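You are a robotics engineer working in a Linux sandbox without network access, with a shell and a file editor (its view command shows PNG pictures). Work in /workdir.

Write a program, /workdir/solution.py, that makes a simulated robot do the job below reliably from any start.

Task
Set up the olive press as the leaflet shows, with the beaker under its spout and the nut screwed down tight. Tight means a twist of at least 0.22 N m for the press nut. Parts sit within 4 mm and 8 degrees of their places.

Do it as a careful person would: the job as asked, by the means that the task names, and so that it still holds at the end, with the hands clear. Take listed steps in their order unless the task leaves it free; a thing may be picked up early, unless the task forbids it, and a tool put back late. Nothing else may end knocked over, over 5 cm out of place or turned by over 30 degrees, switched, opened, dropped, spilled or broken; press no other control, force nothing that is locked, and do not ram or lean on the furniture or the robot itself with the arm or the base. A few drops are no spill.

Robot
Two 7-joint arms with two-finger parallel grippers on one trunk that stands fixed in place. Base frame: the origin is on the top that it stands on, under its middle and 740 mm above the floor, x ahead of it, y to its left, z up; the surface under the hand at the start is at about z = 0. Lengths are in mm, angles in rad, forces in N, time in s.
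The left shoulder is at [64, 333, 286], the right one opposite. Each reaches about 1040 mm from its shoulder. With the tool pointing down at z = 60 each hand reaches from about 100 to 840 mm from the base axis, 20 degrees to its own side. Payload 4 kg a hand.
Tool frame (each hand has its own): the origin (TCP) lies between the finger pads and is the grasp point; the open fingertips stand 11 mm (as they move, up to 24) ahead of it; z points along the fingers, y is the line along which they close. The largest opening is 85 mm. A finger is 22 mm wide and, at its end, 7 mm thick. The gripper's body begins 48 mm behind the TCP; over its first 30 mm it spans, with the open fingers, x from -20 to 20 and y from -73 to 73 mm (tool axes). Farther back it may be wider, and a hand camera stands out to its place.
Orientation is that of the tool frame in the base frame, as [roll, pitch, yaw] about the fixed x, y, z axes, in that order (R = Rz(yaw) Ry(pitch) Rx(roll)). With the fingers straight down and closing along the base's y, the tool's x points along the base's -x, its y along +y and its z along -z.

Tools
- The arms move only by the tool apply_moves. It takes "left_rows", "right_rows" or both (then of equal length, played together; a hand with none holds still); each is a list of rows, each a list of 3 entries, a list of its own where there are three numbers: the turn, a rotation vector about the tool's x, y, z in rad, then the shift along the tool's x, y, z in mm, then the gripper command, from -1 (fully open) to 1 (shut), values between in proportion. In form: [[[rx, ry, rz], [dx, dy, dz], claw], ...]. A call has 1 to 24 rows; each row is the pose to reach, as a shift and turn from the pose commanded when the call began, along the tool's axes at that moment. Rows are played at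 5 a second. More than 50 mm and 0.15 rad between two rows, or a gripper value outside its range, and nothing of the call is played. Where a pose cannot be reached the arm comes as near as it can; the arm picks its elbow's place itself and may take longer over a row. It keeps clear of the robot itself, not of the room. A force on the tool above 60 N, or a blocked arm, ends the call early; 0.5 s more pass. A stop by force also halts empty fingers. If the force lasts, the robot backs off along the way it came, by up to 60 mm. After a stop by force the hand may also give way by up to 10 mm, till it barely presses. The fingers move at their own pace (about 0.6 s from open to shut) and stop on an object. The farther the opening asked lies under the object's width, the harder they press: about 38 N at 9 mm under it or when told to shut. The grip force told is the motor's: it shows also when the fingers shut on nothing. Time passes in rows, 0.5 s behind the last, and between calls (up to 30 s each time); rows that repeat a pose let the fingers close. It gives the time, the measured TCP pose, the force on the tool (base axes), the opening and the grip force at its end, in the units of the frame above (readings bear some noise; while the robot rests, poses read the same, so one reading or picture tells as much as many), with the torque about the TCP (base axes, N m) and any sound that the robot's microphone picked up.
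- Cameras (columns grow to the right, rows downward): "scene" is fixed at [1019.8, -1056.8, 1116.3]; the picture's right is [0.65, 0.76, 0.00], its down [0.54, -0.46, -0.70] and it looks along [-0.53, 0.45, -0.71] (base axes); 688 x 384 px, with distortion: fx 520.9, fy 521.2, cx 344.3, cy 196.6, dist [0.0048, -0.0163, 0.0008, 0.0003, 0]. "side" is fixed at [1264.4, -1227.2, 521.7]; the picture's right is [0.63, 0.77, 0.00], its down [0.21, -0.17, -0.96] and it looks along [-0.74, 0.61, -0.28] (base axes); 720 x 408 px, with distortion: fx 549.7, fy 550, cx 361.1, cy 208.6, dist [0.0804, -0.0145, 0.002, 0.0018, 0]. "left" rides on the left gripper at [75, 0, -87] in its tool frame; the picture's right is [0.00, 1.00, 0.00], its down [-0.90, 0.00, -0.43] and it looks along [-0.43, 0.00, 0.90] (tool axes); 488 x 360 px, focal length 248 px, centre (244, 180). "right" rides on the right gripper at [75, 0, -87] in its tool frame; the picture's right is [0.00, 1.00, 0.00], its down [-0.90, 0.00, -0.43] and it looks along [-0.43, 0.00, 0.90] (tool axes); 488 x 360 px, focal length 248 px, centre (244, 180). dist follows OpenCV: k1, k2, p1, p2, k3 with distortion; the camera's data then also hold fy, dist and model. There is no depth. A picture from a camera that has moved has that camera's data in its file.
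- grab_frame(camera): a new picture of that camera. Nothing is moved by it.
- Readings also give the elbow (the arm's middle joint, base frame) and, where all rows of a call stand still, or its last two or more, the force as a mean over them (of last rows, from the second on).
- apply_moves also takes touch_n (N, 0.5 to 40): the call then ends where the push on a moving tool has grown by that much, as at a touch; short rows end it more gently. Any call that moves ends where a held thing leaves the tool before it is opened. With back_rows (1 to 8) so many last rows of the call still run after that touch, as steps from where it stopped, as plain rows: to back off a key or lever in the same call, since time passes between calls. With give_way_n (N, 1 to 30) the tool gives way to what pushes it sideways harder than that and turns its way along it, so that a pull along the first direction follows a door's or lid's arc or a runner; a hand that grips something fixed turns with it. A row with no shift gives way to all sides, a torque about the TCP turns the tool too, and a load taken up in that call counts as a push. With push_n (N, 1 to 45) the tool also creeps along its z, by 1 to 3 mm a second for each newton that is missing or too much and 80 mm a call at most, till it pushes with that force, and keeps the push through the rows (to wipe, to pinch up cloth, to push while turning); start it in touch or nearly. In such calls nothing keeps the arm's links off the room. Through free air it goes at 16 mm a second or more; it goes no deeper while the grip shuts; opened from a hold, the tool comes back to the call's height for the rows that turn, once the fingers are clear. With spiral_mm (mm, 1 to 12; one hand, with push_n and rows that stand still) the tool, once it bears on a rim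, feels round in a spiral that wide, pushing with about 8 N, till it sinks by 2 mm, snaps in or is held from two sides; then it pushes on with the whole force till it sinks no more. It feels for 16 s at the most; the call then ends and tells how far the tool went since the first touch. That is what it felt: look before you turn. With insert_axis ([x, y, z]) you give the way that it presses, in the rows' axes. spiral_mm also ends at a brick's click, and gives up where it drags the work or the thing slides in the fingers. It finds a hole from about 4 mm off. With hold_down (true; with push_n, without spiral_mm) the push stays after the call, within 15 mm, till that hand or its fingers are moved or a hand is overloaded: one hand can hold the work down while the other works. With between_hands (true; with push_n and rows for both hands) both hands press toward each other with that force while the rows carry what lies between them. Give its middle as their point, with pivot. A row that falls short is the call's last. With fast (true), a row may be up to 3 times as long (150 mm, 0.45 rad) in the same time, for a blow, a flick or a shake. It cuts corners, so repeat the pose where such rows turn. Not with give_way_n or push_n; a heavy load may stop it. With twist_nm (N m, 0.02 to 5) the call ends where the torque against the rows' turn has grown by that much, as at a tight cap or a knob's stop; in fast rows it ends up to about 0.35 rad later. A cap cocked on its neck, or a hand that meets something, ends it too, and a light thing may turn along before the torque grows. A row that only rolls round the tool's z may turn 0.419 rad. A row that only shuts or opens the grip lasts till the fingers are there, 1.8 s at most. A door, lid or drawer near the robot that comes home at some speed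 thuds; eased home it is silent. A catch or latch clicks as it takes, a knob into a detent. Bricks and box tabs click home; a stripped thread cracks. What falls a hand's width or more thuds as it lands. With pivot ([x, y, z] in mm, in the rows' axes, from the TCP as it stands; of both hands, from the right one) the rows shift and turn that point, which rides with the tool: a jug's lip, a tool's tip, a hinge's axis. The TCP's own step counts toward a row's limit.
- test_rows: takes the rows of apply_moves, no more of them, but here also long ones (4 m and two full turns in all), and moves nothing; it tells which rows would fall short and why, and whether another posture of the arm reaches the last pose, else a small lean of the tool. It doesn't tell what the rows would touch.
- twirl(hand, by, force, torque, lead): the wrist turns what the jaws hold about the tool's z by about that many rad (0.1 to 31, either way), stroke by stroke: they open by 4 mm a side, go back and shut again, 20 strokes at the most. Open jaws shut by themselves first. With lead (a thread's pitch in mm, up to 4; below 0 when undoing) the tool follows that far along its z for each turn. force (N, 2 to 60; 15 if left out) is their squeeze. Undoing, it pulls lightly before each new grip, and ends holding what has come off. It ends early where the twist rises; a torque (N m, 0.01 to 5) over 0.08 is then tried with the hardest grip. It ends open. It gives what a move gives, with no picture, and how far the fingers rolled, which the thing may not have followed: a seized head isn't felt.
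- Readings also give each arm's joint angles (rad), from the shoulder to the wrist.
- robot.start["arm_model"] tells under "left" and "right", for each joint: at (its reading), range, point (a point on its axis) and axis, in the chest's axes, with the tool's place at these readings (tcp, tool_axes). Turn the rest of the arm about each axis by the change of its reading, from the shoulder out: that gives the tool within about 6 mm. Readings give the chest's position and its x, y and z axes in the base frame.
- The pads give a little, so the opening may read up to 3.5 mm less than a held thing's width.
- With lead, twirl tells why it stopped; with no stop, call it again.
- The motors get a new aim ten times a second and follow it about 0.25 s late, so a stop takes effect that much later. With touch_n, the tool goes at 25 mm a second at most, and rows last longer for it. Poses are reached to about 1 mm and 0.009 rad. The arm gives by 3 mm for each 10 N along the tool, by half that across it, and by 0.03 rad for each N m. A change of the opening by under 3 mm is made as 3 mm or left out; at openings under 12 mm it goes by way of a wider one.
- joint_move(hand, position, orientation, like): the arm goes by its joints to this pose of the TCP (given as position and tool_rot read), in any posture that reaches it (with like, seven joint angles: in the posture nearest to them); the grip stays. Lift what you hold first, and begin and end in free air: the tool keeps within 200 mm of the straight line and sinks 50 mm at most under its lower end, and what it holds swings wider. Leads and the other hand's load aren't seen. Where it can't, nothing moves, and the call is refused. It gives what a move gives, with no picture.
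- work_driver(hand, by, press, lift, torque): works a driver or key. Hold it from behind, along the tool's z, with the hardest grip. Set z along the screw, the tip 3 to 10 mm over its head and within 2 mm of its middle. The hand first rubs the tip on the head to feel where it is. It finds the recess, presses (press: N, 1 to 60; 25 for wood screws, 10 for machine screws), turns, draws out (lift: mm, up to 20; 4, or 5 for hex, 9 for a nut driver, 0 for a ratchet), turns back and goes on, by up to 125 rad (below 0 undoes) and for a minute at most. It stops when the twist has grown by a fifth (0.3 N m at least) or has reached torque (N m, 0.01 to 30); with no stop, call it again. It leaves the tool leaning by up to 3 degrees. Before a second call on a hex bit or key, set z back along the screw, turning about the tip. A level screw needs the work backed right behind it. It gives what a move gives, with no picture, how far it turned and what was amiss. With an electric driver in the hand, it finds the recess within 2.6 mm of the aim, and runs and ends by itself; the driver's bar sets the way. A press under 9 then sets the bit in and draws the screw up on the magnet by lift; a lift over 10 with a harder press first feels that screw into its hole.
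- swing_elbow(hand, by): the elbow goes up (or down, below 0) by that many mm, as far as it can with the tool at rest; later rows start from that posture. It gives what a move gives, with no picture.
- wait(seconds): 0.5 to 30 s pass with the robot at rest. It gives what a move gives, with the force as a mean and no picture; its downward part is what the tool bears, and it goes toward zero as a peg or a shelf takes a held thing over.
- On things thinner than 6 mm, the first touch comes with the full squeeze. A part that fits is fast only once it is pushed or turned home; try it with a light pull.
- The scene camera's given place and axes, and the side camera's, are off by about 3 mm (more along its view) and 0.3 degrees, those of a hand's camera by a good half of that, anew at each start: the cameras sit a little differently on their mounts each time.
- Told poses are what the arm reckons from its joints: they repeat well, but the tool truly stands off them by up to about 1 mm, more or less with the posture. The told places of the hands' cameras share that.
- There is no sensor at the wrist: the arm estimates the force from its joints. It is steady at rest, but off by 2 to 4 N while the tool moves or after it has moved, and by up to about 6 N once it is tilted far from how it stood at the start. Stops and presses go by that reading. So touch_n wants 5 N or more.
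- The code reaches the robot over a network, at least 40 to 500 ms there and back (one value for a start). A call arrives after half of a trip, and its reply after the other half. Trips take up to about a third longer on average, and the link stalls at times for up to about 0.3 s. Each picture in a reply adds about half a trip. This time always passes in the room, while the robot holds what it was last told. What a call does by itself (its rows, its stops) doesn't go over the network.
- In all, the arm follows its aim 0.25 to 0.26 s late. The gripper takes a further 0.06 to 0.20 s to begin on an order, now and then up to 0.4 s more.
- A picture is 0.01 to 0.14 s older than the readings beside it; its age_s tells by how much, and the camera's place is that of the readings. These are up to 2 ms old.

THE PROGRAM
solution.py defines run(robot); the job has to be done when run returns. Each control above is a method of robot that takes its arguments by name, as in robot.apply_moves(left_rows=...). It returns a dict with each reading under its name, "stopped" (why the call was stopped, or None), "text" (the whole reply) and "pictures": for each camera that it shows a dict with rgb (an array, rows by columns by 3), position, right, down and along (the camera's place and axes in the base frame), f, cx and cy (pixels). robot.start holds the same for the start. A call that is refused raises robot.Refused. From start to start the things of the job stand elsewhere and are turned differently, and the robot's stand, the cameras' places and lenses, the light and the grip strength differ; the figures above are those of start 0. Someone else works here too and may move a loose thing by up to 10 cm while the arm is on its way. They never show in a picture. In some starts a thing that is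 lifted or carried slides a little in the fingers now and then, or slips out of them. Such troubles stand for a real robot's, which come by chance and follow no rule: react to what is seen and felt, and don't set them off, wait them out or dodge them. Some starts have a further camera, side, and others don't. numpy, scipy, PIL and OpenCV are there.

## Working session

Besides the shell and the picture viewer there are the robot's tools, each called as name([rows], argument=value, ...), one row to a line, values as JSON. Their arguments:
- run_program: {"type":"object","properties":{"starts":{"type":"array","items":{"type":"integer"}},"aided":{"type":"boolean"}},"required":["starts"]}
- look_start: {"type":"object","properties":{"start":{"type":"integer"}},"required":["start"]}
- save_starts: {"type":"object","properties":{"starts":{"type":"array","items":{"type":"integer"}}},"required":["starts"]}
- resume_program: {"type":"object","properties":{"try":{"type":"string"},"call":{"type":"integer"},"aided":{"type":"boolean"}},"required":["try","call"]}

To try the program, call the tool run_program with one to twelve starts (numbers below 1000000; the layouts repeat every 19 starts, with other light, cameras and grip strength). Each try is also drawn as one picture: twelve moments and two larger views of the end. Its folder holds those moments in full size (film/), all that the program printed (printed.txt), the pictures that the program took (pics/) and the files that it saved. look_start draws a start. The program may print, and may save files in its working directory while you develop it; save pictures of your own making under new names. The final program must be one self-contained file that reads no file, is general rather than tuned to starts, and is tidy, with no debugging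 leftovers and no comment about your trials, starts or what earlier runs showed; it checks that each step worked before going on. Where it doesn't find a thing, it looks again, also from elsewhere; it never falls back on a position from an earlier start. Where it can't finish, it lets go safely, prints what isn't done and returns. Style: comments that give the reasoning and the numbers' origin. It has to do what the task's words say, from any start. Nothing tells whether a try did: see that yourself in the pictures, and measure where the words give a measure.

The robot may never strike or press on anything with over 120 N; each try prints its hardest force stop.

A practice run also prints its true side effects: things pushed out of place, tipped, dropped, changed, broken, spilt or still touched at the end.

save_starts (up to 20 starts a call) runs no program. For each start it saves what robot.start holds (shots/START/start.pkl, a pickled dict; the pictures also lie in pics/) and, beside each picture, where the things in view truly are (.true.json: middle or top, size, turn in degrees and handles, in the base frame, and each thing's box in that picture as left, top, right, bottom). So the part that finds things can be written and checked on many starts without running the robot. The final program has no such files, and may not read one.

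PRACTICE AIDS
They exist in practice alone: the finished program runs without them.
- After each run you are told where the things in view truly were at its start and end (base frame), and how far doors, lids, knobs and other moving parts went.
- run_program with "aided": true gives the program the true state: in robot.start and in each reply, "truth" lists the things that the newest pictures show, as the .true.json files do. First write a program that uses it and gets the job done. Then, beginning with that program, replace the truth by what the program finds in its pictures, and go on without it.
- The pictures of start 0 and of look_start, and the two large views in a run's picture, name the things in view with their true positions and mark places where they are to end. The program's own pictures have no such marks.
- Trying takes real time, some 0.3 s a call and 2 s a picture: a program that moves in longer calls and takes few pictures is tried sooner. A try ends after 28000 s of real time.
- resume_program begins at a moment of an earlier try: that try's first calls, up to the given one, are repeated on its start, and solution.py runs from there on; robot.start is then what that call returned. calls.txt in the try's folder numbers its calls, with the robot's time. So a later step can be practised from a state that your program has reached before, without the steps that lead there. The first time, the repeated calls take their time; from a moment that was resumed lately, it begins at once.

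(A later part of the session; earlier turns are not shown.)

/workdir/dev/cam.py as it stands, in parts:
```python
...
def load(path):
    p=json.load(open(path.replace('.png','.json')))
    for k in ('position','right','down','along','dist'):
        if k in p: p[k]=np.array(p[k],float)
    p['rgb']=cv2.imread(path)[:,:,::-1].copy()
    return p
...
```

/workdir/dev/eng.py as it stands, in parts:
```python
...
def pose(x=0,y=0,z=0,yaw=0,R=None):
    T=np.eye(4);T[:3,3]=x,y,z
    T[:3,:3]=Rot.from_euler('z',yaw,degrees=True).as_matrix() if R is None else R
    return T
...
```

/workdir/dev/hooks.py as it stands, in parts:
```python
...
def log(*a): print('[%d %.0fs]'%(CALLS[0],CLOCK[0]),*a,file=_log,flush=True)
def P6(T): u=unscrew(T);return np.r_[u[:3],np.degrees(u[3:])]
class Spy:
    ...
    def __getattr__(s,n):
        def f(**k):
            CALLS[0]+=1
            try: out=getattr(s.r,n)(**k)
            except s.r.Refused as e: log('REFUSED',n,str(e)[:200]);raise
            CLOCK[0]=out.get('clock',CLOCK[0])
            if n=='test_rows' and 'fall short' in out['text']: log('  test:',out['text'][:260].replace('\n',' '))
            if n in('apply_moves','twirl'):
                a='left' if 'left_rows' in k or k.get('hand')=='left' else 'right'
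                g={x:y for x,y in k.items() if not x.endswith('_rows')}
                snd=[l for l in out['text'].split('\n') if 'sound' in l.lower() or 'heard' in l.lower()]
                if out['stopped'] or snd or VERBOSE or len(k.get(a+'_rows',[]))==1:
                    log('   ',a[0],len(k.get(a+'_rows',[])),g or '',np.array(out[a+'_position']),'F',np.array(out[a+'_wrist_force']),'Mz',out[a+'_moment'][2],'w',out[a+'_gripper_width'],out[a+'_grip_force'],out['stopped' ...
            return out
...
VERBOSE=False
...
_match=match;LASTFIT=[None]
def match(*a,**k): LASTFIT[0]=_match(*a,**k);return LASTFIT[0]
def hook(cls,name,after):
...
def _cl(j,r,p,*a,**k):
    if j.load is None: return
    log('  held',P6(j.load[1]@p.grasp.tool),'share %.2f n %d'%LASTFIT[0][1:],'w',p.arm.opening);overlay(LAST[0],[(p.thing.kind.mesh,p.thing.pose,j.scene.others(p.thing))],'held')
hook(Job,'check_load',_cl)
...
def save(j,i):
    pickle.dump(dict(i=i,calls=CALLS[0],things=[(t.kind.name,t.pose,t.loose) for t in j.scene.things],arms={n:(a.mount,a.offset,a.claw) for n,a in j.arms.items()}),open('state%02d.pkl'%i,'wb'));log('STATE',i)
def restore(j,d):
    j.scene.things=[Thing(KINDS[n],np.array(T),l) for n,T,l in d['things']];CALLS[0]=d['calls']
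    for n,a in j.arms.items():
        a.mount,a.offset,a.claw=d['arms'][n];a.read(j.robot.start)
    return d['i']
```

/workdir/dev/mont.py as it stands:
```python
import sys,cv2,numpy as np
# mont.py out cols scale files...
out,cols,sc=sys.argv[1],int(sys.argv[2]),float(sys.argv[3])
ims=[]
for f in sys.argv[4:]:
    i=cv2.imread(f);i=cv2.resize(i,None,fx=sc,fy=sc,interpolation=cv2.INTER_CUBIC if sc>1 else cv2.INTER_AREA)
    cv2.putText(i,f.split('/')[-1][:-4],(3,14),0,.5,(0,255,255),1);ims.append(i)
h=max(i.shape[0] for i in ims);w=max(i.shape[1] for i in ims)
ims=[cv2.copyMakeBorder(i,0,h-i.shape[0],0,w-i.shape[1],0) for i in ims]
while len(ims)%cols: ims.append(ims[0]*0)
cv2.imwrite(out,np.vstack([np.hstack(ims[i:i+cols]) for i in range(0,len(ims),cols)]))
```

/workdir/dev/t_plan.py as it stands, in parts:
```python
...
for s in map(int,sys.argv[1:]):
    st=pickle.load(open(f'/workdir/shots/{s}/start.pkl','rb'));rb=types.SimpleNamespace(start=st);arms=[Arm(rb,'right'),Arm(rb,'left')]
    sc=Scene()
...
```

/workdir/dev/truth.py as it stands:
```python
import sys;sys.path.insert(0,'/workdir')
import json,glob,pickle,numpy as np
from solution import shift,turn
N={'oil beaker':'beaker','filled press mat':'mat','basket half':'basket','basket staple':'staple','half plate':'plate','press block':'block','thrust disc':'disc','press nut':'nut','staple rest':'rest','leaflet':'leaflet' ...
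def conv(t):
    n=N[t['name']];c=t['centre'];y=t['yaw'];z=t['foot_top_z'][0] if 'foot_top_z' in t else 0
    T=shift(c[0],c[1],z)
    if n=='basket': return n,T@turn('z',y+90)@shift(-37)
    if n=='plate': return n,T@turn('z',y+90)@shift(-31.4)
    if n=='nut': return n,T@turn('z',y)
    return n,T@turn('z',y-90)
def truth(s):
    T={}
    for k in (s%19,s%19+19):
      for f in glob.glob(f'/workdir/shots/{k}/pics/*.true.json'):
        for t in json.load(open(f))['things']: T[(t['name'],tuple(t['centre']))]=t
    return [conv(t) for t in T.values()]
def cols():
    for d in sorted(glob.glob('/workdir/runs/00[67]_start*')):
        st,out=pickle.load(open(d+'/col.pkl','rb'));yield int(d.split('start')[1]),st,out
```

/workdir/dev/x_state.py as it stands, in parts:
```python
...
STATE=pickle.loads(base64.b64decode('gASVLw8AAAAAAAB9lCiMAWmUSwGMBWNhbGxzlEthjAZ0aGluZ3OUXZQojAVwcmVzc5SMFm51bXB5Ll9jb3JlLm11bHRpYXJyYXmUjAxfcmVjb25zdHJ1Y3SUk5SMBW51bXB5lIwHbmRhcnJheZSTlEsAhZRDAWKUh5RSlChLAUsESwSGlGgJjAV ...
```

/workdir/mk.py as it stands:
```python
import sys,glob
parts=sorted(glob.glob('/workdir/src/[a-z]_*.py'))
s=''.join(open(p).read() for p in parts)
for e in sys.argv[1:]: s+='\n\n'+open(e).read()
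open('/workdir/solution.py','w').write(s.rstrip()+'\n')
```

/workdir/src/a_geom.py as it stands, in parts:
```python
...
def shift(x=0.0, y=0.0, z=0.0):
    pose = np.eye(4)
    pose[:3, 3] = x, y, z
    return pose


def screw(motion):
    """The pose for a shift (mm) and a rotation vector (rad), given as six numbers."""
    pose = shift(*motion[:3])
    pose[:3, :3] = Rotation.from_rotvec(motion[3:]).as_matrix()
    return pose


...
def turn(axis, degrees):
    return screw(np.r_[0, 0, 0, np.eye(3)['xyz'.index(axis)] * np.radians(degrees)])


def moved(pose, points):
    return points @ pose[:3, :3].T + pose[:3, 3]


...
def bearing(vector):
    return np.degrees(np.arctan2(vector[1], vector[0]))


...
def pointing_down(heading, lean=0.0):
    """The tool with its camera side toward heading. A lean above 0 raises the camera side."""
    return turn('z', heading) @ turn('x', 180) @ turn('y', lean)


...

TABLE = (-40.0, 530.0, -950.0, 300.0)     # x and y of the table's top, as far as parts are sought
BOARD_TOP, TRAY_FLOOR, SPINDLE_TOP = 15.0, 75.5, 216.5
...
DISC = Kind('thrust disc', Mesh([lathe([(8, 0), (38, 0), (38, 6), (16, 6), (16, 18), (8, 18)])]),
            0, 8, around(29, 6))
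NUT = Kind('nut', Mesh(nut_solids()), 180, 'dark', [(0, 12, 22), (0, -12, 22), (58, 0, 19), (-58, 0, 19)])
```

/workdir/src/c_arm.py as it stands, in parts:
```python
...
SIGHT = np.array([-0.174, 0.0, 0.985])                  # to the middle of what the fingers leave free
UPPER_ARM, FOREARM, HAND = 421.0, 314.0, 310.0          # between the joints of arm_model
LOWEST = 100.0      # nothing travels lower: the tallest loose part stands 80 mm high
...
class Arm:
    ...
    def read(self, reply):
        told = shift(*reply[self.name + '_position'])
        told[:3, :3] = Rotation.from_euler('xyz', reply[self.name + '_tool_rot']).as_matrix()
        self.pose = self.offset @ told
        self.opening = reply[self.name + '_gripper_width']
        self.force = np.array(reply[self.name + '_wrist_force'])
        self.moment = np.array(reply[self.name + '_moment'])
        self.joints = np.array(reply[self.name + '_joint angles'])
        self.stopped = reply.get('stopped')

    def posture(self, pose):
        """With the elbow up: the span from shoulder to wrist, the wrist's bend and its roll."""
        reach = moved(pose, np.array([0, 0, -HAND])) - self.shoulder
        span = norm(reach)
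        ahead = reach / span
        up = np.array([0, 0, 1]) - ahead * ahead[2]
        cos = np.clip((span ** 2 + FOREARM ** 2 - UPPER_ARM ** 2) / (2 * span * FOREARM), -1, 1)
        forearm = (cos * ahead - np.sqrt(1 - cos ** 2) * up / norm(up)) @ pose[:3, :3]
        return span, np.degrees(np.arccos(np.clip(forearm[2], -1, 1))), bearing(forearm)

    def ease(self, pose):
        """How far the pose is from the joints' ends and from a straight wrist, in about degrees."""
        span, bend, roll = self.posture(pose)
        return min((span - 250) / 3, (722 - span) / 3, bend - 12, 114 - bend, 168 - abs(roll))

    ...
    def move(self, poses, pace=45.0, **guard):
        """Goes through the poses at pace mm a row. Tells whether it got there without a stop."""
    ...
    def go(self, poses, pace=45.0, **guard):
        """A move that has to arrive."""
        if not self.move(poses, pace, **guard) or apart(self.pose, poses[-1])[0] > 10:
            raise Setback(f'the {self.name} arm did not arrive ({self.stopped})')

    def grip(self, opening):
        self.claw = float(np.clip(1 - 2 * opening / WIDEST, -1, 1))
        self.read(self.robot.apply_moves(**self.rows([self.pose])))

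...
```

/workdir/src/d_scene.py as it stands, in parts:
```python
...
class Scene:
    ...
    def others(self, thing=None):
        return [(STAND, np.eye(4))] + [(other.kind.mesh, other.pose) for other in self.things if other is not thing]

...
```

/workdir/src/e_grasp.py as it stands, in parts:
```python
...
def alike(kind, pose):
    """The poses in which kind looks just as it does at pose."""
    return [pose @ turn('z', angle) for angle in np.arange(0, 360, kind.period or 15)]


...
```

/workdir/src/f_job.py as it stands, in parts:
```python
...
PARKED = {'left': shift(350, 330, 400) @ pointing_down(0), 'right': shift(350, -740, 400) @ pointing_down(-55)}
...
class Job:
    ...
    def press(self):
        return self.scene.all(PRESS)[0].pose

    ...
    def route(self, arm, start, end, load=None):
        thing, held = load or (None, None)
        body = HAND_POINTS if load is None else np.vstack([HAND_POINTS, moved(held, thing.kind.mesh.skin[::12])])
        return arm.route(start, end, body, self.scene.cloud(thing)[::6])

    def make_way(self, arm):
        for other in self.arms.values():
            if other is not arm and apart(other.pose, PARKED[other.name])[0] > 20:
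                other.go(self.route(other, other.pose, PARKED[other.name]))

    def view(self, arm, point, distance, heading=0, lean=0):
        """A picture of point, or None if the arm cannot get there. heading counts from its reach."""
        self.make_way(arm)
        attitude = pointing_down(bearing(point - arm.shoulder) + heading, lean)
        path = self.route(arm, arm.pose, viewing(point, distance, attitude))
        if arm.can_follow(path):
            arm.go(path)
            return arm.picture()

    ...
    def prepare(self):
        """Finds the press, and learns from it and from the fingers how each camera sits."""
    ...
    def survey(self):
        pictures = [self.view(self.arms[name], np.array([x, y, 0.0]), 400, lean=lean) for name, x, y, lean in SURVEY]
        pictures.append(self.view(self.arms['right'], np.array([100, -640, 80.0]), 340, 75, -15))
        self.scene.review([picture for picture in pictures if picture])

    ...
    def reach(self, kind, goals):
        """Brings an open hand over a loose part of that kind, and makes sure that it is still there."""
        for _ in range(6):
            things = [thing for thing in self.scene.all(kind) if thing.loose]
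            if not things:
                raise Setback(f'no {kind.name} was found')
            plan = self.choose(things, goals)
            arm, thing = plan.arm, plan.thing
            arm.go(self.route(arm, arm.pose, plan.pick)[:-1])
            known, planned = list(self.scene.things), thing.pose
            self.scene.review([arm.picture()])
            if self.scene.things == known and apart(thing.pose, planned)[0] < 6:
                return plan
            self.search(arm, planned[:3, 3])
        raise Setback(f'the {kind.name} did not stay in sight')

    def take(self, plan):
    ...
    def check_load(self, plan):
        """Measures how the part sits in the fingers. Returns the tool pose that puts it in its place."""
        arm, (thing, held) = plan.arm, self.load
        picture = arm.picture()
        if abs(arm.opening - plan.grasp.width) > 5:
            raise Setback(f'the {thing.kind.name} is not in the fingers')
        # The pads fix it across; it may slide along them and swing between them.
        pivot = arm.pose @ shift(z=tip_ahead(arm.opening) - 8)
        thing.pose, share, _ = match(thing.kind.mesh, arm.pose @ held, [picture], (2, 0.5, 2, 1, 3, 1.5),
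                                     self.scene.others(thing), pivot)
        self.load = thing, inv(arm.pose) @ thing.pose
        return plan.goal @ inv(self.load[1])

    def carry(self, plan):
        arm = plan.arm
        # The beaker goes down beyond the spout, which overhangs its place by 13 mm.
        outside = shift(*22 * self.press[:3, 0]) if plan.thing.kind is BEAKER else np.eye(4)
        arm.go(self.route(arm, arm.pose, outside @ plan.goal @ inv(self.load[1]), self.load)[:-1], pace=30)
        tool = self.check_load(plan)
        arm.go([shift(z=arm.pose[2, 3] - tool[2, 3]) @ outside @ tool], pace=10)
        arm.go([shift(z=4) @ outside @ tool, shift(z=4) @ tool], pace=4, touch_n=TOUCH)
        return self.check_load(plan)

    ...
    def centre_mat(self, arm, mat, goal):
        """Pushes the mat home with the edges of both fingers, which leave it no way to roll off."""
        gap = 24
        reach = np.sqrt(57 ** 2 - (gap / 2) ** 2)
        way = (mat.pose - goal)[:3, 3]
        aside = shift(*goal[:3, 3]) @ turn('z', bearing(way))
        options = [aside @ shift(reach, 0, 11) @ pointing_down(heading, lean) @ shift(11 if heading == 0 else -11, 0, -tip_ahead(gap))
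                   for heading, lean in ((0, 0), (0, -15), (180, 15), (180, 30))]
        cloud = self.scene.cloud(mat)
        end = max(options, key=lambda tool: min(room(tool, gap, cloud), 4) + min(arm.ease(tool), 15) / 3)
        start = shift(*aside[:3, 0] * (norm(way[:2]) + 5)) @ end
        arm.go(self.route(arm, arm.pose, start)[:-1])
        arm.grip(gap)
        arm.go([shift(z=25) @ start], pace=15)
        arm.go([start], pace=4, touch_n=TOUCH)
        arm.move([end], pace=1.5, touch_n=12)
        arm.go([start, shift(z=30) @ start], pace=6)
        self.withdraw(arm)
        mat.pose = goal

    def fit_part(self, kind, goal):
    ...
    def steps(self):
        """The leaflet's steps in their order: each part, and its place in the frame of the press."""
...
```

View /workdir/v/a.png

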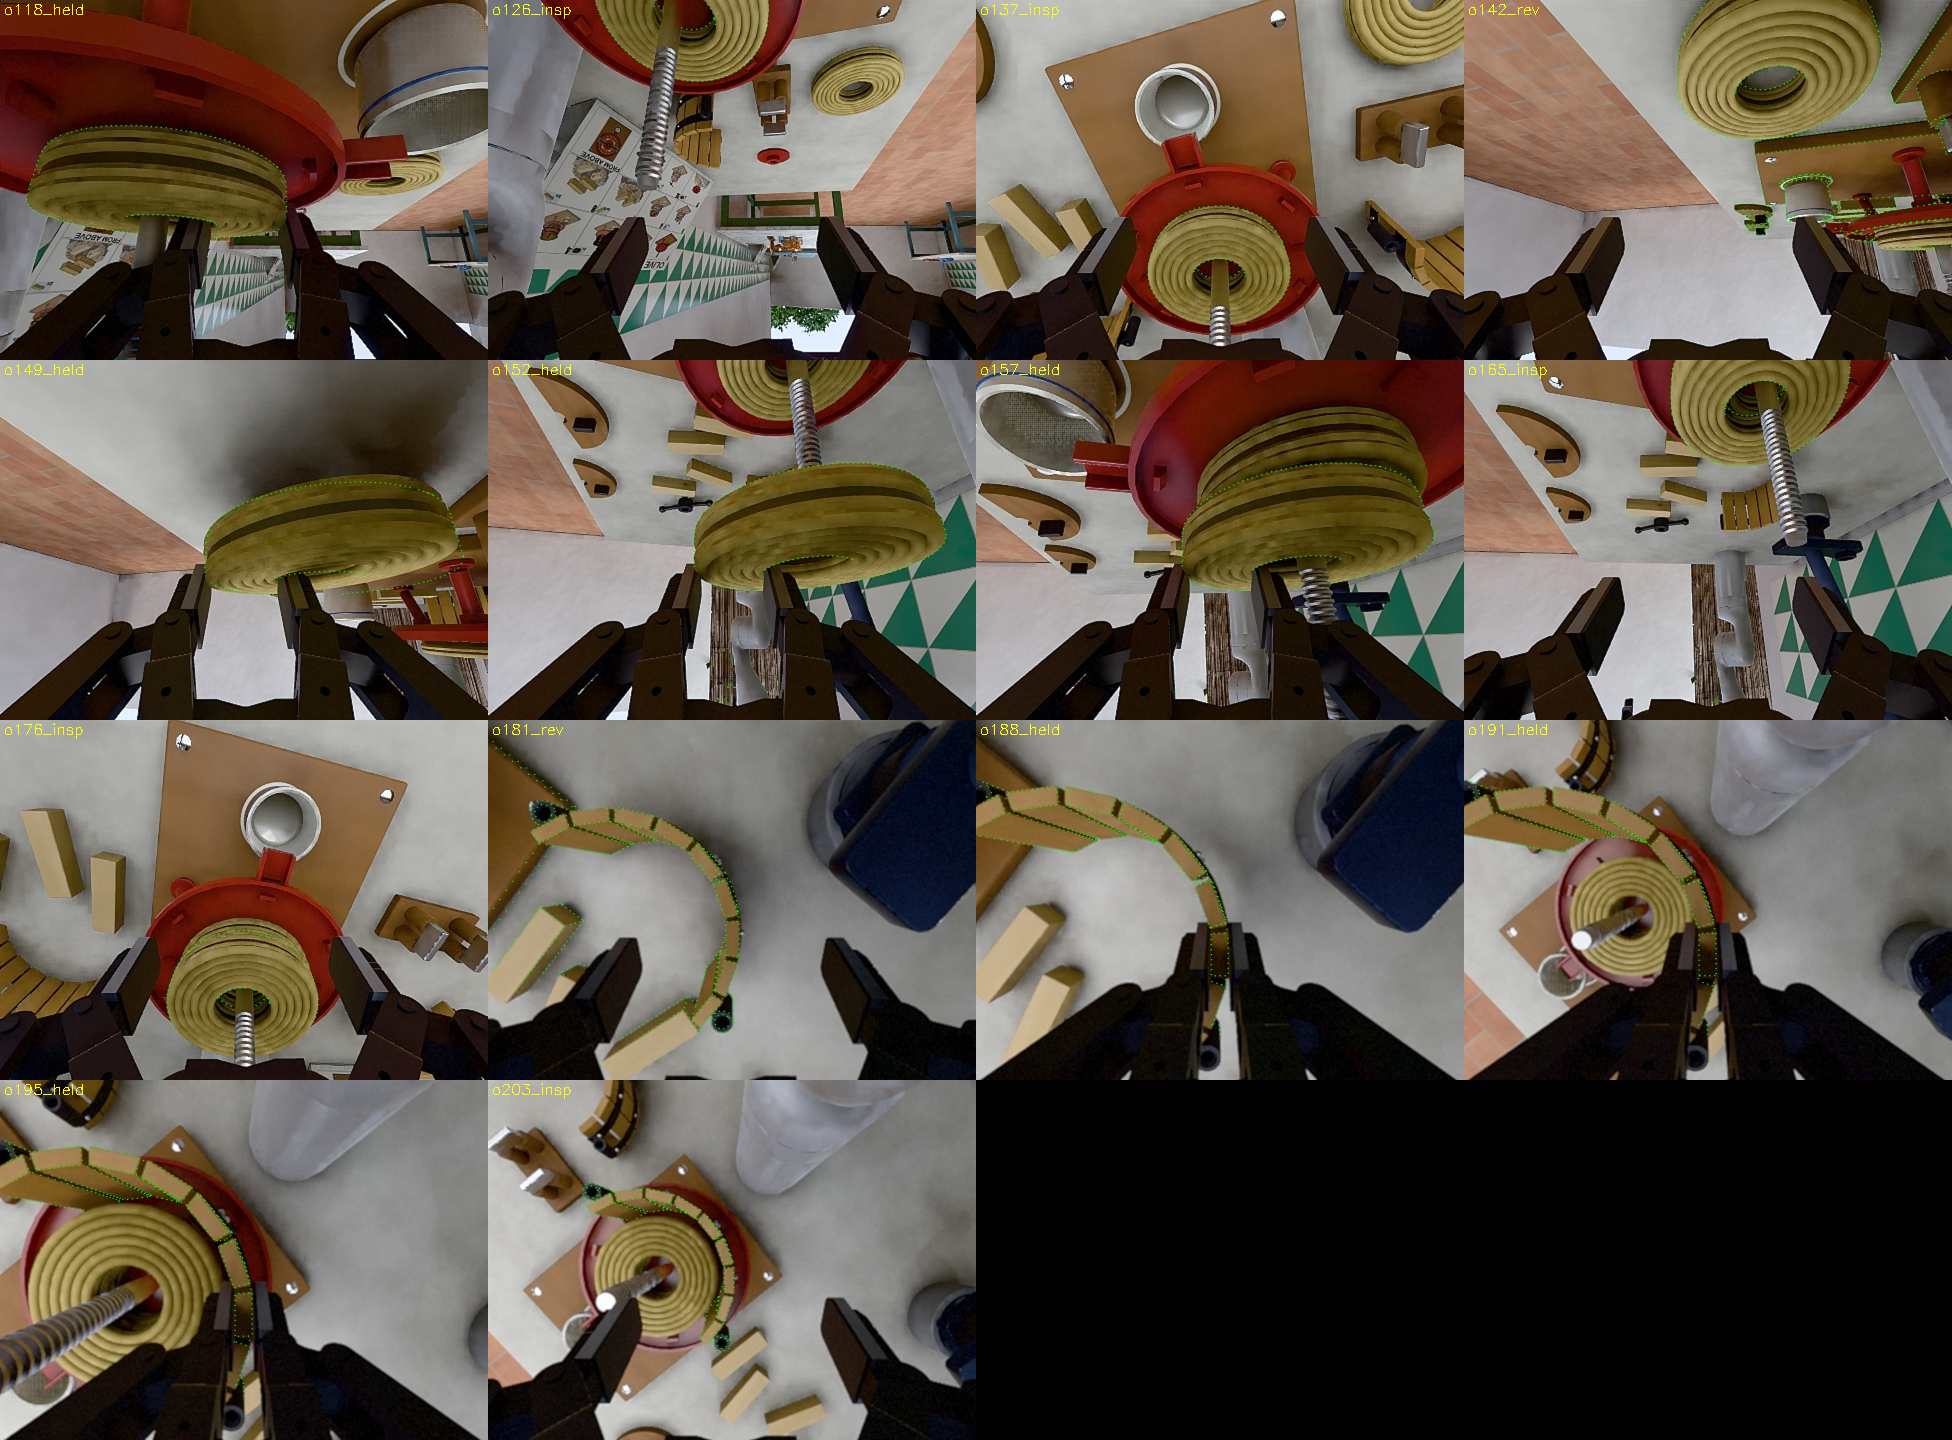

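```bash
cd /workdir; ls runs/010_start0/film; cat > dev/x_t.py <<'E'
def run(robot):
    print(robot.start['text'][:1500])
    j=Job(Spy(robot));a=j.arms['right'];print(a.posture(a.pose),np.degrees(a.joints),P6(a.pose))
    for c in ('scene','side','right'): cv2.imwrite('t_%s.png'%c,robot.grab_frame(camera=c)['pictures'][c]['rgb'][:,:,::-1])
E
python3 mk.py dev/hooks.py dev/x_t.py
```

```text
00_161s.png
01_169s.png
02_190s.png
03_201s.png
04_224s.png
05_237s.png
06_264s.png
07_278s.png
08_310s.png
09_326s.png
10_365s.png
11_365s.png
```

resume_program(try="010_start0", call=206)

```text
start 0: the program ran to its end; ended at 361 s after 3 calls; force stops 0; side effects: bp half0 is still touched; picture: runs/011_start0/film.png
truly, at the start (base frame, mm): oil beaker middle [157.0, -734.0, 23.0], turned 96.0 degrees; filled press mat middle [412.0, -502.0, 12.0], turned 94.0 degrees; filled press mat middle [419.0, -711.0, 12.0], turned 91.0 degrees; basket half middle [174.0, -526.0, 40.0], turned 78.0 degrees; basket staple middle [299.0, -530.0, 37.0], turned 88.0 degrees; half plate middle [450.0, -103.0, 16.0], turned 102.0 degrees; basket half middle [139.0, -81.0, 40.0], turned 78.0 degrees; basket staple middle [301.0, -474.0, 37.0], turned 88.0 degrees; half plate middle [463.0, 68.0, 16.0], turned 90.0 degrees; press block middle [261.0, -149.0, 12.0], turned 90.0 degrees; press block middle [293.0, -98.0, 12.0], turned 101.0 degrees; press block middle [259.0, -23.0, 12.0], turned 72.0 degrees; press block middle [320.0, 36.0, 12.0], turned 90.0 degrees; thrust disc middle [283.0, -729.0, 9.0], turned 103.0 degrees; press nut middle [291.0, 111.0, 11.0], turned -150.0 degrees; staple rest middle [300.0, -502.0, 20.0], turned 88.0 degrees
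truly, at the end (base frame, mm): oil beaker middle [374.0, -300.0, 39.0], turned 96.0 degrees; filled press mat middle [405.0, -501.0, 12.0], turned 96.0 degrees; filled press mat middle [246.0, -299.0, 87.0], turned 91.0 degrees; basket half middle [151.0, -510.0, 40.0], turned 89.0 degrees; basket staple middle [299.0, -530.0, 37.0], turned 88.0 degrees; half plate middle [450.0, -103.0, 16.0], turned 102.0 degrees; basket half middle [207.0, -300.0, 115.0], turned 90.0 degrees; basket staple middle [301.0, -474.0, 37.0], turned 88.0 degrees; half plate middle [463.0, 68.0, 16.0], turned 90.0 degrees; press block middle [261.0, -149.0, 12.0], turned 90.0 degrees; press block middle [293.0, -98.0, 12.0], turned 101.0 degrees; press block middle [259.0, -23.0, 12.0], turned 72.0 degrees; press block middle [320.0, 36.0, 12.0], turned 90.0 degrees; thrust disc middle [283.0, -729.0, 9.0], turned 103.0 degrees; press nut middle [291.0, 111.0, 11.0], turned -150.0 degrees; staple rest middle [300.0, -502.0, 20.0], turned 88.0 degrees
clock: 360.0
left_position: [349.0, 329.4, 399.1]
left_tool_rot: [3.14, 0.003, 0.003]
left_wrist_force: [-0.9, -4.5, -2.2]
left_moment: [0.81, -0.18, -0.07]
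left_gripper_width: 85.3
left_grip_force: 0.1
left_joint angles: [0.866, -0.112, 0.77, 1.639, 0.075, 1.585, -0.101]
left_elbow: [38.0, 367.1, 704.1]
right_position: [227.4, -633.6, 44.7]
right_tool_rot: [-3.063, -0.345, 0.492]
right_wrist_force: [4.8, -14.1, 44.6]
right_moment: [2.42, 1.87, 0.23]
right_gripper_width: 85.5
right_grip_force: 2.0
right_joint angles: [0.983, -1.21, 1.794, 2.093, 1.03, 0.997, 0.799]
right_elbow: [-146.8, -662.9, 439.9]
right joints allow a turn about the tool's z of: [5.585, -2.443]
chest position: [-0.2, 0.2, 285.7]
chest axes: [[1.0, -0.0001, 0.0003], [0.0001, 1.0, -0.0008], [-0.0003, 0.0008, 1.0]]
(np.float64(387.80404589528104), np.float64(38.21947987576264), np.float64(131.4517634973491)) [ 56.3 -69.3 102.8 119.9  59.   57.1  45.8] [ 227.4 -633.6   44.7 -163.4  -42.2  -26.9]
```

```bash
cd /workdir; python3 dev/mont.py v/a.png 3 0.9 runs/010_start0/film/0[2-9]*.png runs/010_start0/film/11*.png; tail -5 runs/010_start0/calls.txt; ls runs/010_start0/pics | tail -3
```

```text
202 351.6 s wait
203 351.7 s grab_frame
204 357.9 s apply_moves
205 360.7 s test_rows
206 364.6 s apply_moves
232_left.png
241_left.json
241_left.png
```

View /workdir/v/a.png

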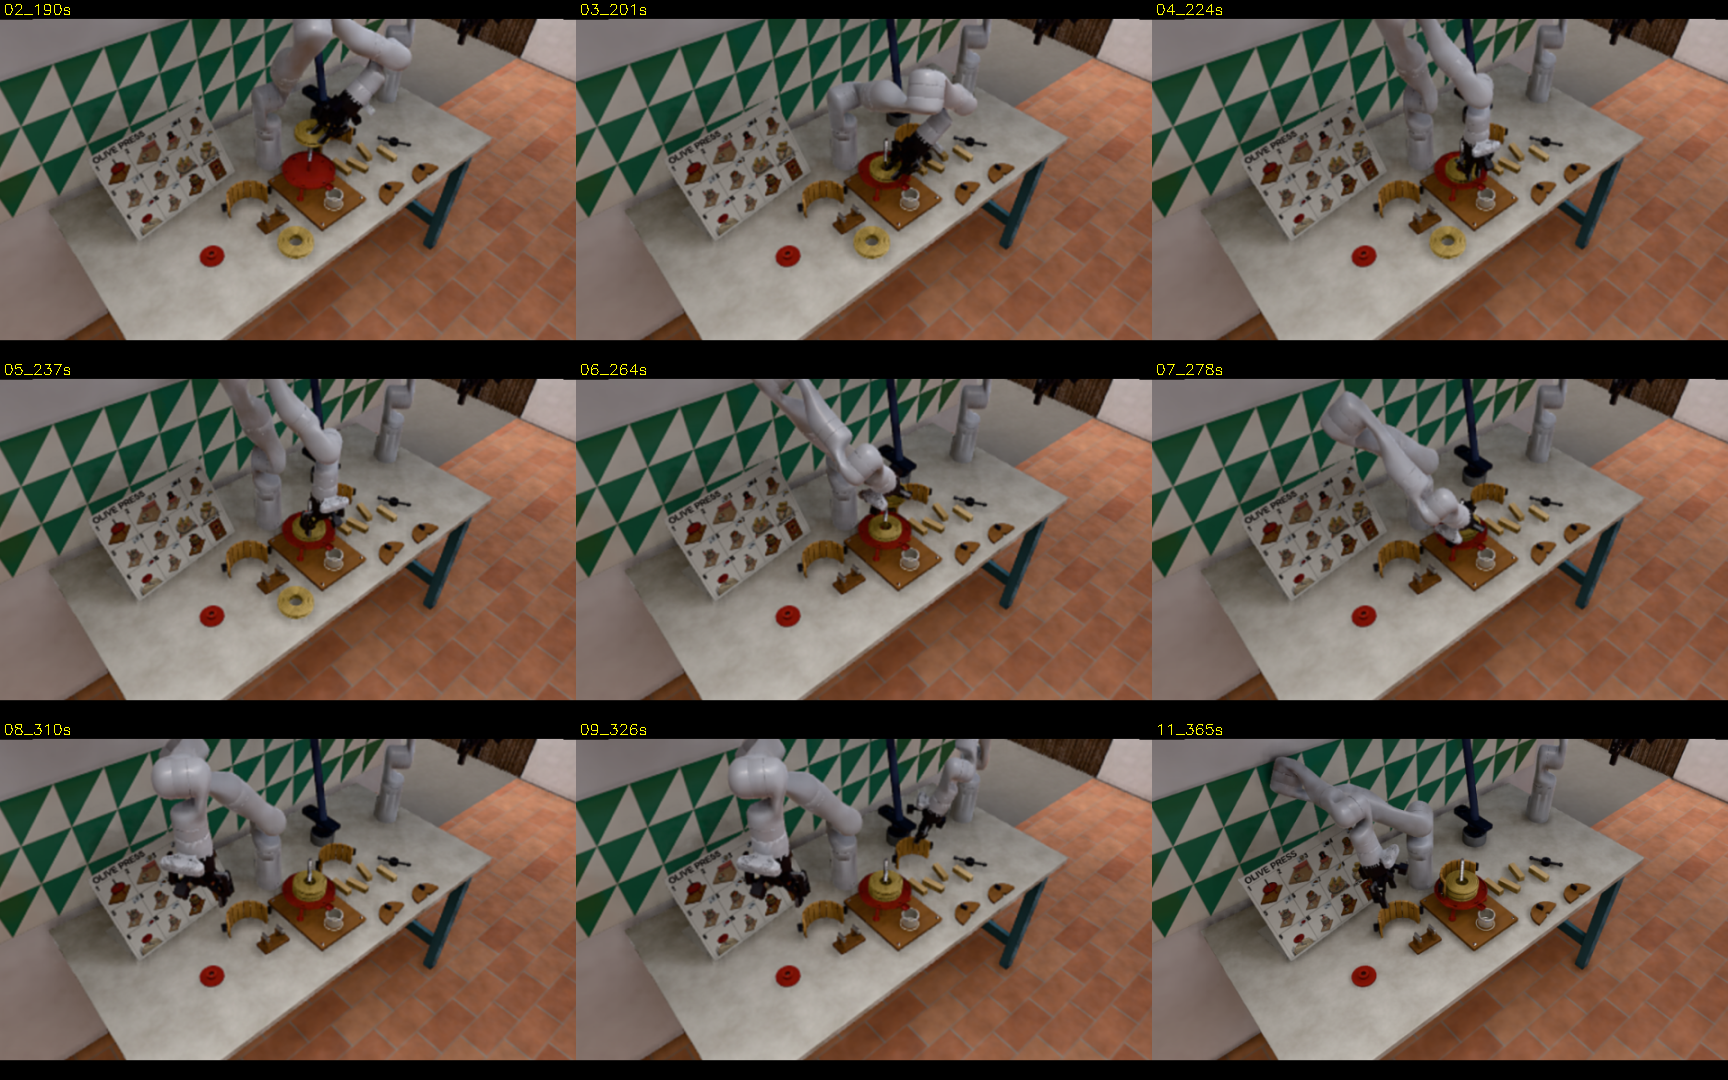

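```bash
cd /workdir/dev; cat > t_wall.py <<'E'
from truth import *
import cv2
ims=[]
for s in (0,3,8,11):
    st=pickle.load(open(f'/workdir/shots/{s}/start.pkl','rb'));p=st['pictures']['scene']
    X,Y=np.meshgrid(np.arange(-350,150,2.),np.arange(-1100,500,2.));P=np.dstack([X,Y,0*X])-p['position']
    c=P@np.array([p['right'],p['down'],p['along']]).T;uv=(c[...,:2]/c[...,2:]*p['f']+[p['cx'],p['cy']]).astype(np.float32)
    im=cv2.remap(p['rgb'][:,:,::-1].copy(),uv,None,cv2.INTER_LINEAR)
    for x in (-300,-200,-100,0): cv2.line(im,((x+350)//2,0),((x+350)//2,800),(0,255,255));cv2.putText(im,str(x),((x+350)//2,12),0,.4,(0,255,255))
    ims.append(im);print(st['chest position'],st['arm_model']['right']['point'][0],np.round(st['right_joint angles'],2),np.round(st['left_joint angles'],2))
cv2.imwrite('/workdir/v/a.png',np.hstack(ims))
E
python3 t_wall.py; rm -f log.txt; cd ..
python3 - <<'E'
p='dev/hooks.py';s=open(p).read()
s=s.replace("""'w',out[a+'_gripper_width']""","""'el',np.round(out[a+'_elbow']),'w',out[a+'_gripper_width']""")
open(p,'w').write(s)
E
cat > dev/x_t.py <<'E'
def swivel(a,el):
    w=moved(a.pose,np.array([0,0,-HAND]))-a.shoulder;w/=norm(w);e=el-a.shoulder;e=e-w*(e@w);up=np.array([0,0,1])-w*w[2]
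    return np.degrees(np.arctan2(np.cross(up,e)@w,up@e))
def run(robot):
    j=Job(Spy(robot));a=j.arms['right'];j.make_way(a)
    def rep(tag,r): a.read(r);print(tag,'sw %.0f'%swivel(a,np.array(r['right_elbow'])),np.round(r['right_elbow']),np.degrees(a.joints).round(),a.pose[:3,3],r['clock'])
    def trip(T,up):
        path=j.route(a,a.pose,T);print('trip',T[:3,3],np.array(a.posture(T)),len(path))
        for i in range(0,len(path),6):
            a.move(path[i:i+6]);r=robot.wait(seconds=.5);rep('  ',r)
            if up and abs(swivel(a,np.array(r['right_elbow'])))>10: r=robot.swing_elbow(hand='right',by=200);rep('  swing',r);t=r['text']
    r=robot.swing_elbow(hand='right',by=100);print(r['text'][:200]);rep('swing',r)
    for T in [shift(450,-710,150)@pointing_down(140,-45),shift(290,-300,270)@pointing_down(-105,-45),shift(450,-520,150)@pointing_down(60,-45),shift(290,-300,270)@pointing_down(105,-45),shift(310,-300,270)@pointing_down(0,-15),PARKED['right'],shift(182,-550,170)@pointing_down(-140,20)]: trip(T,1)
E
python3 mk.py dev/hooks.py dev/x_t.py
```

```text
[-0.1, -0.0, 285.7] [60.0, -330.0, -128.3] [ 0.7  0.1  1.2  1.4 -0.1  1.7 -2.6] [ 0.9  0.4  0.1  0.9 -0.   1.9  2.3]
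[-0.2, 0.1, 285.7] [60.0, -330.0, -128.3] [ 0.3  0.2  0.9  1.4 -0.1  1.6 -2.5] [ 0.8  0.7 -0.1  0.6  0.   1.9  2.4]
[0.1, -0.2, 286.0] [60.0, -330.0, -128.3] [-0.3  0.1  0.3  1.6 -0.   1.5 -2.5] [ 0.8  0.4 -0.1  0.9  0.   1.8  2.3]
[-0.2, -0.0, 285.8] [60.0, -330.0, -128.3] [ 0.   0.1  0.6  1.5 -0.1  1.5 -2.6] [ 0.9  0.5  0.   0.7 -0.   1.9  2.2]
```

run_program(starts=[0])

```text
start 0: the program ran to its end; ended at 84 s after 52 calls; force stops 0; side effects: none; picture: runs/012_start0/film.png
truly, at the start (base frame, mm): oil beaker middle [157.0, -734.0, 23.0], turned 96.0 degrees; filled press mat middle [412.0, -502.0, 12.0], turned 94.0 degrees; filled press mat middle [419.0, -711.0, 12.0], turned 91.0 degrees; basket half middle [174.0, -526.0, 40.0], turned 78.0 degrees; basket staple middle [299.0, -530.0, 37.0], turned 88.0 degrees; half plate middle [450.0, -103.0, 16.0], turned 102.0 degrees; basket half middle [139.0, -81.0, 40.0], turned 78.0 degrees; basket staple middle [301.0, -474.0, 37.0], turned 88.0 degrees; half plate middle [463.0, 68.0, 16.0], turned 90.0 degrees; press block middle [261.0, -149.0, 12.0], turned 90.0 degrees; press block middle [293.0, -98.0, 12.0], turned 101.0 degrees; press block middle [259.0, -23.0, 12.0], turned 72.0 degrees; press block middle [320.0, 36.0, 12.0], turned 90.0 degrees; thrust disc middle [283.0, -729.0, 9.0], turned 103.0 degrees; press nut middle [291.0, 111.0, 11.0], turned -150.0 degrees; staple rest middle [300.0, -502.0, 20.0], turned 88.0 degrees
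truly, at the end (base frame, mm): oil beaker middle [157.0, -734.0, 23.0], turned 96.0 degrees; filled press mat middle [412.0, -502.0, 12.0], turned 94.0 degrees; filled press mat middle [419.0, -711.0, 12.0], turned 91.0 degrees; basket half middle [174.0, -526.0, 40.0], turned 78.0 degrees; basket staple middle [299.0, -530.0, 37.0], turned 88.0 degrees; half plate middle [450.0, -103.0, 16.0], turned 102.0 degrees; basket half middle [139.0, -81.0, 40.0], turned 78.0 degrees; basket staple middle [301.0, -474.0, 37.0], turned 88.0 degrees; half plate middle [463.0, 68.0, 16.0], turned 90.0 degrees; press block middle [261.0, -149.0, 12.0], turned 90.0 degrees; press block middle [293.0, -98.0, 12.0], turned 101.0 degrees; press block middle [259.0, -23.0, 12.0], turned 72.0 degrees; press block middle [320.0, 36.0, 12.0], turned 90.0 degrees; thrust disc middle [283.0, -729.0, 9.0], turned 103.0 degrees; press nut middle [291.0, 111.0, 11.0], turned -150.0 degrees; staple rest middle [300.0, -502.0, 20.0], turned 88.0 degrees
150. ] 21.3
  swing sw -10 [ 235. -442.  652.] [ -31.   29.   22.  129. -145.   27.  -32.] [ 449.4 -709.3  149.9] 22.6
trip [ 290. -300.  270.] [323.3  77.2 -39.3] 17
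   sw -2 [ 139. -405.  692.] [-41.  15.   9. 136. -98.  34. -44.] [ 453.7 -530.4  198.2] 26.5
   sw -0 [  87. -363.  704.] [-43.   6.   8. 135. -55.  61. -46.] [ 372.2 -364.9  245.2] 29.7
   sw 1 [  74. -349.  706.] [-41.   3.   6. 130. -38.  78. -40.] [ 289.7 -299.1  270.4] 33.4
trip [ 450. -520.  150.] [506.6  74.4  38.3] 23
   sw 4 [ 208. -433.  666.] [-33.  25.  -6. 104. -23.  88. -30.] [ 340.3 -332.   246.9] 36.6
   sw 11 [ 329. -438.  591.] [-21.  44. -14.  78.   1. 103. -12.] [ 392.6 -387.8  213.3] 39.8
  swing sw 11 [ 329. -438.  591.] [-21.  44. -14.  78.   1. 103. -12.] [ 392.6 -387.8  213.2] 40.8
   sw 17 [ 363. -409.  567.] [-14.  48. -20.  77.  32. 100.  16.] [ 432.8 -462.7  179.5] 44.1
  swing sw 12 [ 363. -390.  571.] [-10.  47. -14.  78.  28.  98.  19.] [ 432.7 -462.8  179.1] 45.4
   sw 13 [ 344. -387.  591.] [-10.  44. -16.  94.  47.  81.  32.] [ 449.8 -520.1  150.3] 48.2
  swing sw 6 [ 343. -357.  596.] [-4. 43. -6. 94. 43. 77. 36.] [ 449.7 -520.4  150.2] 49.6
trip [ 290. -300.  270.] [360.4  81.5  35.2] 10
   sw 9 [ 210. -291.  677.] [ 17.  22. -19. 114.  41.  82.  31.] [ 365.7 -357.6  239.4] 52.9
   sw 7 [ 131. -300.  700.] [ 28.  11. -30. 123.  36.  85.  30.] [ 290.7 -300.2  270.3] 55.5
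trip [ 310. -300.  270.] [436.5  79.6  -4.8] 16
   sw 7 [ 156. -308.  695.] [ 16.  14. -19. 109.  22.  88.  25.] [ 297.2 -299.7  270.4] 58.7
   sw 3 [ 140. -329.  699.] [  5.  11.  -8. 106.   5.  85.   8.] [ 306.5 -299.9  270.3] 61.9
   sw 2 [ 108. -334.  704.] [  1.   7.  -4. 109.  -1.  80.  -5.] [ 309.3 -300.2  270.2] 64.6
trip [ 350. -740.  400.] [657.5  99.1  -0.3] 14
   sw -1 [ 149. -356.  696.] [-13.  13.   8.  88.  -2.  89.  -1.] [ 396.2 -445.1  334.5] 67.9
   sw -10 [ 199. -447.  665.] [-38.  25.  21.  58.  -9. 100.   6.] [ 372.7 -696.5  400.2] 71.6
   sw -12 [ 197. -468.  659.] [-43.  27.  23.  55. -10.  99.   7.] [ 350.  -740.1  399.6] 74.1
  swing sw -12 [ 197. -468.  659.] [-43.  27.  23.  55. -10.  99.   7.] [ 350.  -740.1  399.5] 75.1
trip [ 182. -550.  170.] [ 308.6   47.6 -122.9] 13
   sw -3 [  99. -358.  704.] [-28.   6.  28. 100.   3.  68. -39.] [ 268.1 -657.9  316.5] 78.4
   sw -2 [  90. -342.  705.] [ -10.    4.   28.  132.   23.   51. -117.] [ 181.6 -550.1  190.9] 81.7
   sw -3 [ 115. -347.  703.] [ -11.    8.   29.  134.   23.   46. -117.] [ 182.1 -549.7  170.1] 83.8
```

View /workdir/v/a.png

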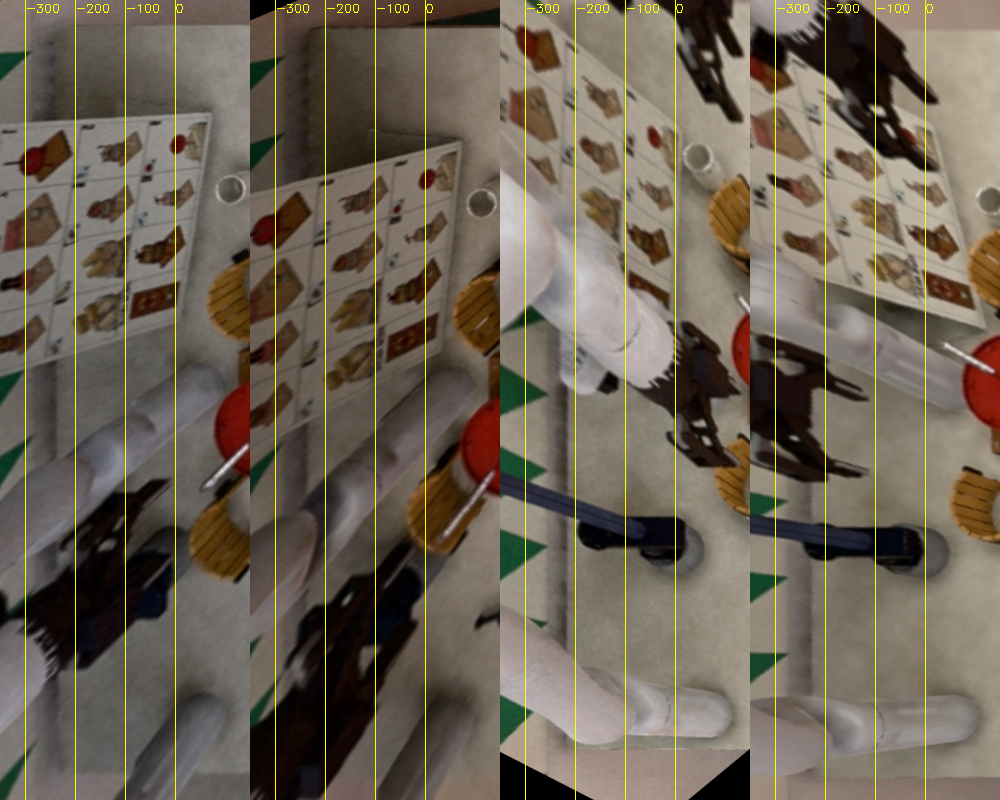

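```bash
cd /workdir; python3 - <<'E'
p='src/c_arm.py';s=open(p).read()
s=s.replace("""        self.stopped = reply.get('stopped')
""","""        self.elbow = np.array(reply[self.name + '_elbow'])
        self.stopped = reply.get('stopped')
""")
s=s.replace('''    def posture(self, pose):
        """With the elbow up: the span from shoulder to wrist, the wrist's bend and its roll."""
        reach = moved(pose, np.array([0, 0, -HAND])) - self.shoulder
        span = norm(reach)
        ahead = reach / span
        up = np.array([0, 0, 1]) - ahead * ahead[2]
        cos = np.clip((span ** 2 + FOREARM ** 2 - UPPER_ARM ** 2) / (2 * span * FOREARM), -1, 1)
        forearm = (cos * ahead - np.sqrt(1 - cos ** 2) * up / norm(up)) @ pose[:3, :3]
''','''    def frame(self, pose):
        """The span from shoulder to wrist, its direction, and the way up at right angles to that."""
        reach = moved(pose, np.array([0, 0, -HAND])) - self.shoulder
        ahead = reach / norm(reach)
        up = np.array([0, 0, 1]) - ahead * ahead[2]
        return norm(reach), ahead, up / norm(up)

    def posture(self, pose):
        """With the elbow up: the span from shoulder to wrist, the wrist's bend and its roll."""
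        span, ahead, up = self.frame(pose)
        cos = np.clip((span ** 2 + FOREARM ** 2 - UPPER_ARM ** 2) / (2 * span * FOREARM), -1, 1)
        forearm = (cos * ahead - np.sqrt(1 - cos ** 2) * up) @ pose[:3, :3]
''')
s=s.replace("bend - 12,","bend - 16,")
s=s.replace('''    def grip(self''','''    def travel(self, poses, pace=45.0):
        """A long move through free air. Left alone, the elbow would wander toward the wall behind."""
        for first in range(0, len(poses), 10):
            self.go(poses[first:first + 10], pace)
            _, ahead, up = self.frame(self.pose)
            elbow = self.elbow - self.shoulder
            if abs(bearing([elbow @ up, elbow @ np.cross(ahead, up)])) > 18:
                self.read(self.robot.swing_elbow(hand=self.name, by=200))

    def grip(self''')
open(p,'w').write(s)
p='src/a_geom.py';s=open(p).read()
s=s.replace("TABLE = (-40.0, 530.0, -950.0, 300.0)     #","TABLE = (-40.0, 530.0, -1000.0, 350.0)    #")
open(p,'w').write(s)
p='src/f_job.py';s=open(p).read()
s=s.replace("other.go(self.route(","other.travel(self.route(").replace("            arm.go(path)","            arm.travel(path)")
s=s.replace("arm.go(self.route(arm, arm.pose, plan.pick)[:-1])","arm.travel(self.route(arm, arm.pose, plan.pick)[:-1])")
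s=s.replace("arm.go(self.route(arm, arm.pose, outside","arm.travel(self.route(arm, arm.pose, outside").replace("arm.go(self.route(arm, arm.pose, start)","arm.travel(self.route(arm, arm.pose, start)")
s=s.replace("if abs(arm.opening - plan.grasp.width) > 5:","if arm.opening < plan.grasp.width / 2:")
s=s.replace('''        thing.pose, share, _ = match(thing.kind.mesh, arm.pose @ held, [picture], (2, 0.5, 2, 1, 3, 1.5),
                                     self.scene.others(thing), pivot)
''','''        thing.pose, share = arm.pose @ held, 0
        for scale in 1, 2.5, 2.5, 1:
            pose, met, _ = match(thing.kind.mesh, thing.pose, [picture], scale * np.array([2, 0.5, 2, 1, 3, 1.5]),
                                 self.scene.others(thing), pivot)
            if met > share + 0.02:
                thing.pose, share = pose, met
''')
s+='''    def screw_nut(self):
        goal = self.press @ shift(z=SPINDLE_TOP - 3)

        def goals(grasp, arm):
            return [pose for pose in alike(DISC, goal) if 70 < arm.posture(pose @ grasp.tool)[2] < 110]

        plan = self.reach(NUT, goals)
        self.take(plan)
        return plan, self.carry(plan)


'''
s=s.replace("z=106)\n\n\n    def screw","z=106)\n\n    def screw")
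open(p,'w').write(s)
p='dev/hooks.py';s=open(p).read()
s=s.replace("            if n in('apply_moves','twirl'):","""            if n=='swing_elbow': log('    swing',out[k['hand']+'_elbow'])
            if n in('apply_moves','twirl'):""")
s=s.replace("or len(k.get(a+'_rows',[]))==1:","or len(k.get(a+'_rows',[]))==1 and out[a+'_grip_force']>5 or out[a+'_elbow'][0]<-60 or out[a+'_joint angles'][5]<0:")
s=s.replace("out['stopped'] or ''","(out['stopped'] or '')[:90]")
s=s.replace("def match(*a,**k): LASTFIT[0]=_match(*a,**k);return LASTFIT[0]","FITS=[]\ndef match(*a,**k): LASTFIT[0]=_match(*a,**k);FITS.append(LASTFIT[0][1]);return LASTFIT[0]")
s=s.replace("'share %.2f n %d'%LASTFIT[0][1:]","'share',np.round(100*np.array(FITS[-4:])).astype(int),'n',LASTFIT[0][2]")
open(p,'w').write(s)
E
cat > dev/x_run.py <<'E'
def run(robot):
    j=Job(Spy(robot))
    try:
        if 'STATE' in globals(): n=restore(j,STATE)
        else: j.prepare();j.survey();save(j,0);n=0
        for i,(k,g) in list(enumerate(j.steps()))[n:]:
            j.fit_part(k,j.press@g);save(j,i+1)
        plan,tool=j.screw_nut();arm=plan.arm
        global VERBOSE;VERBOSE=True
        arm.move([shift(z=-12)@tool],pace=.8,touch_n=8);log(robot.wait(seconds=1)['text'][:900]);j.check_load(plan)
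        for i in range(6):
            arm.move([arm.pose@turn('z',30)],pace=40,push_n=6);log('   ',arm.moment)
        j.check_load(plan);save(j,20)
    except Exception as e:
        log(traceback.format_exc());print('FAIL',repr(e))
E
python3 mk.py dev/hooks.py dev/x_run.py
```

```text
(no output)
```

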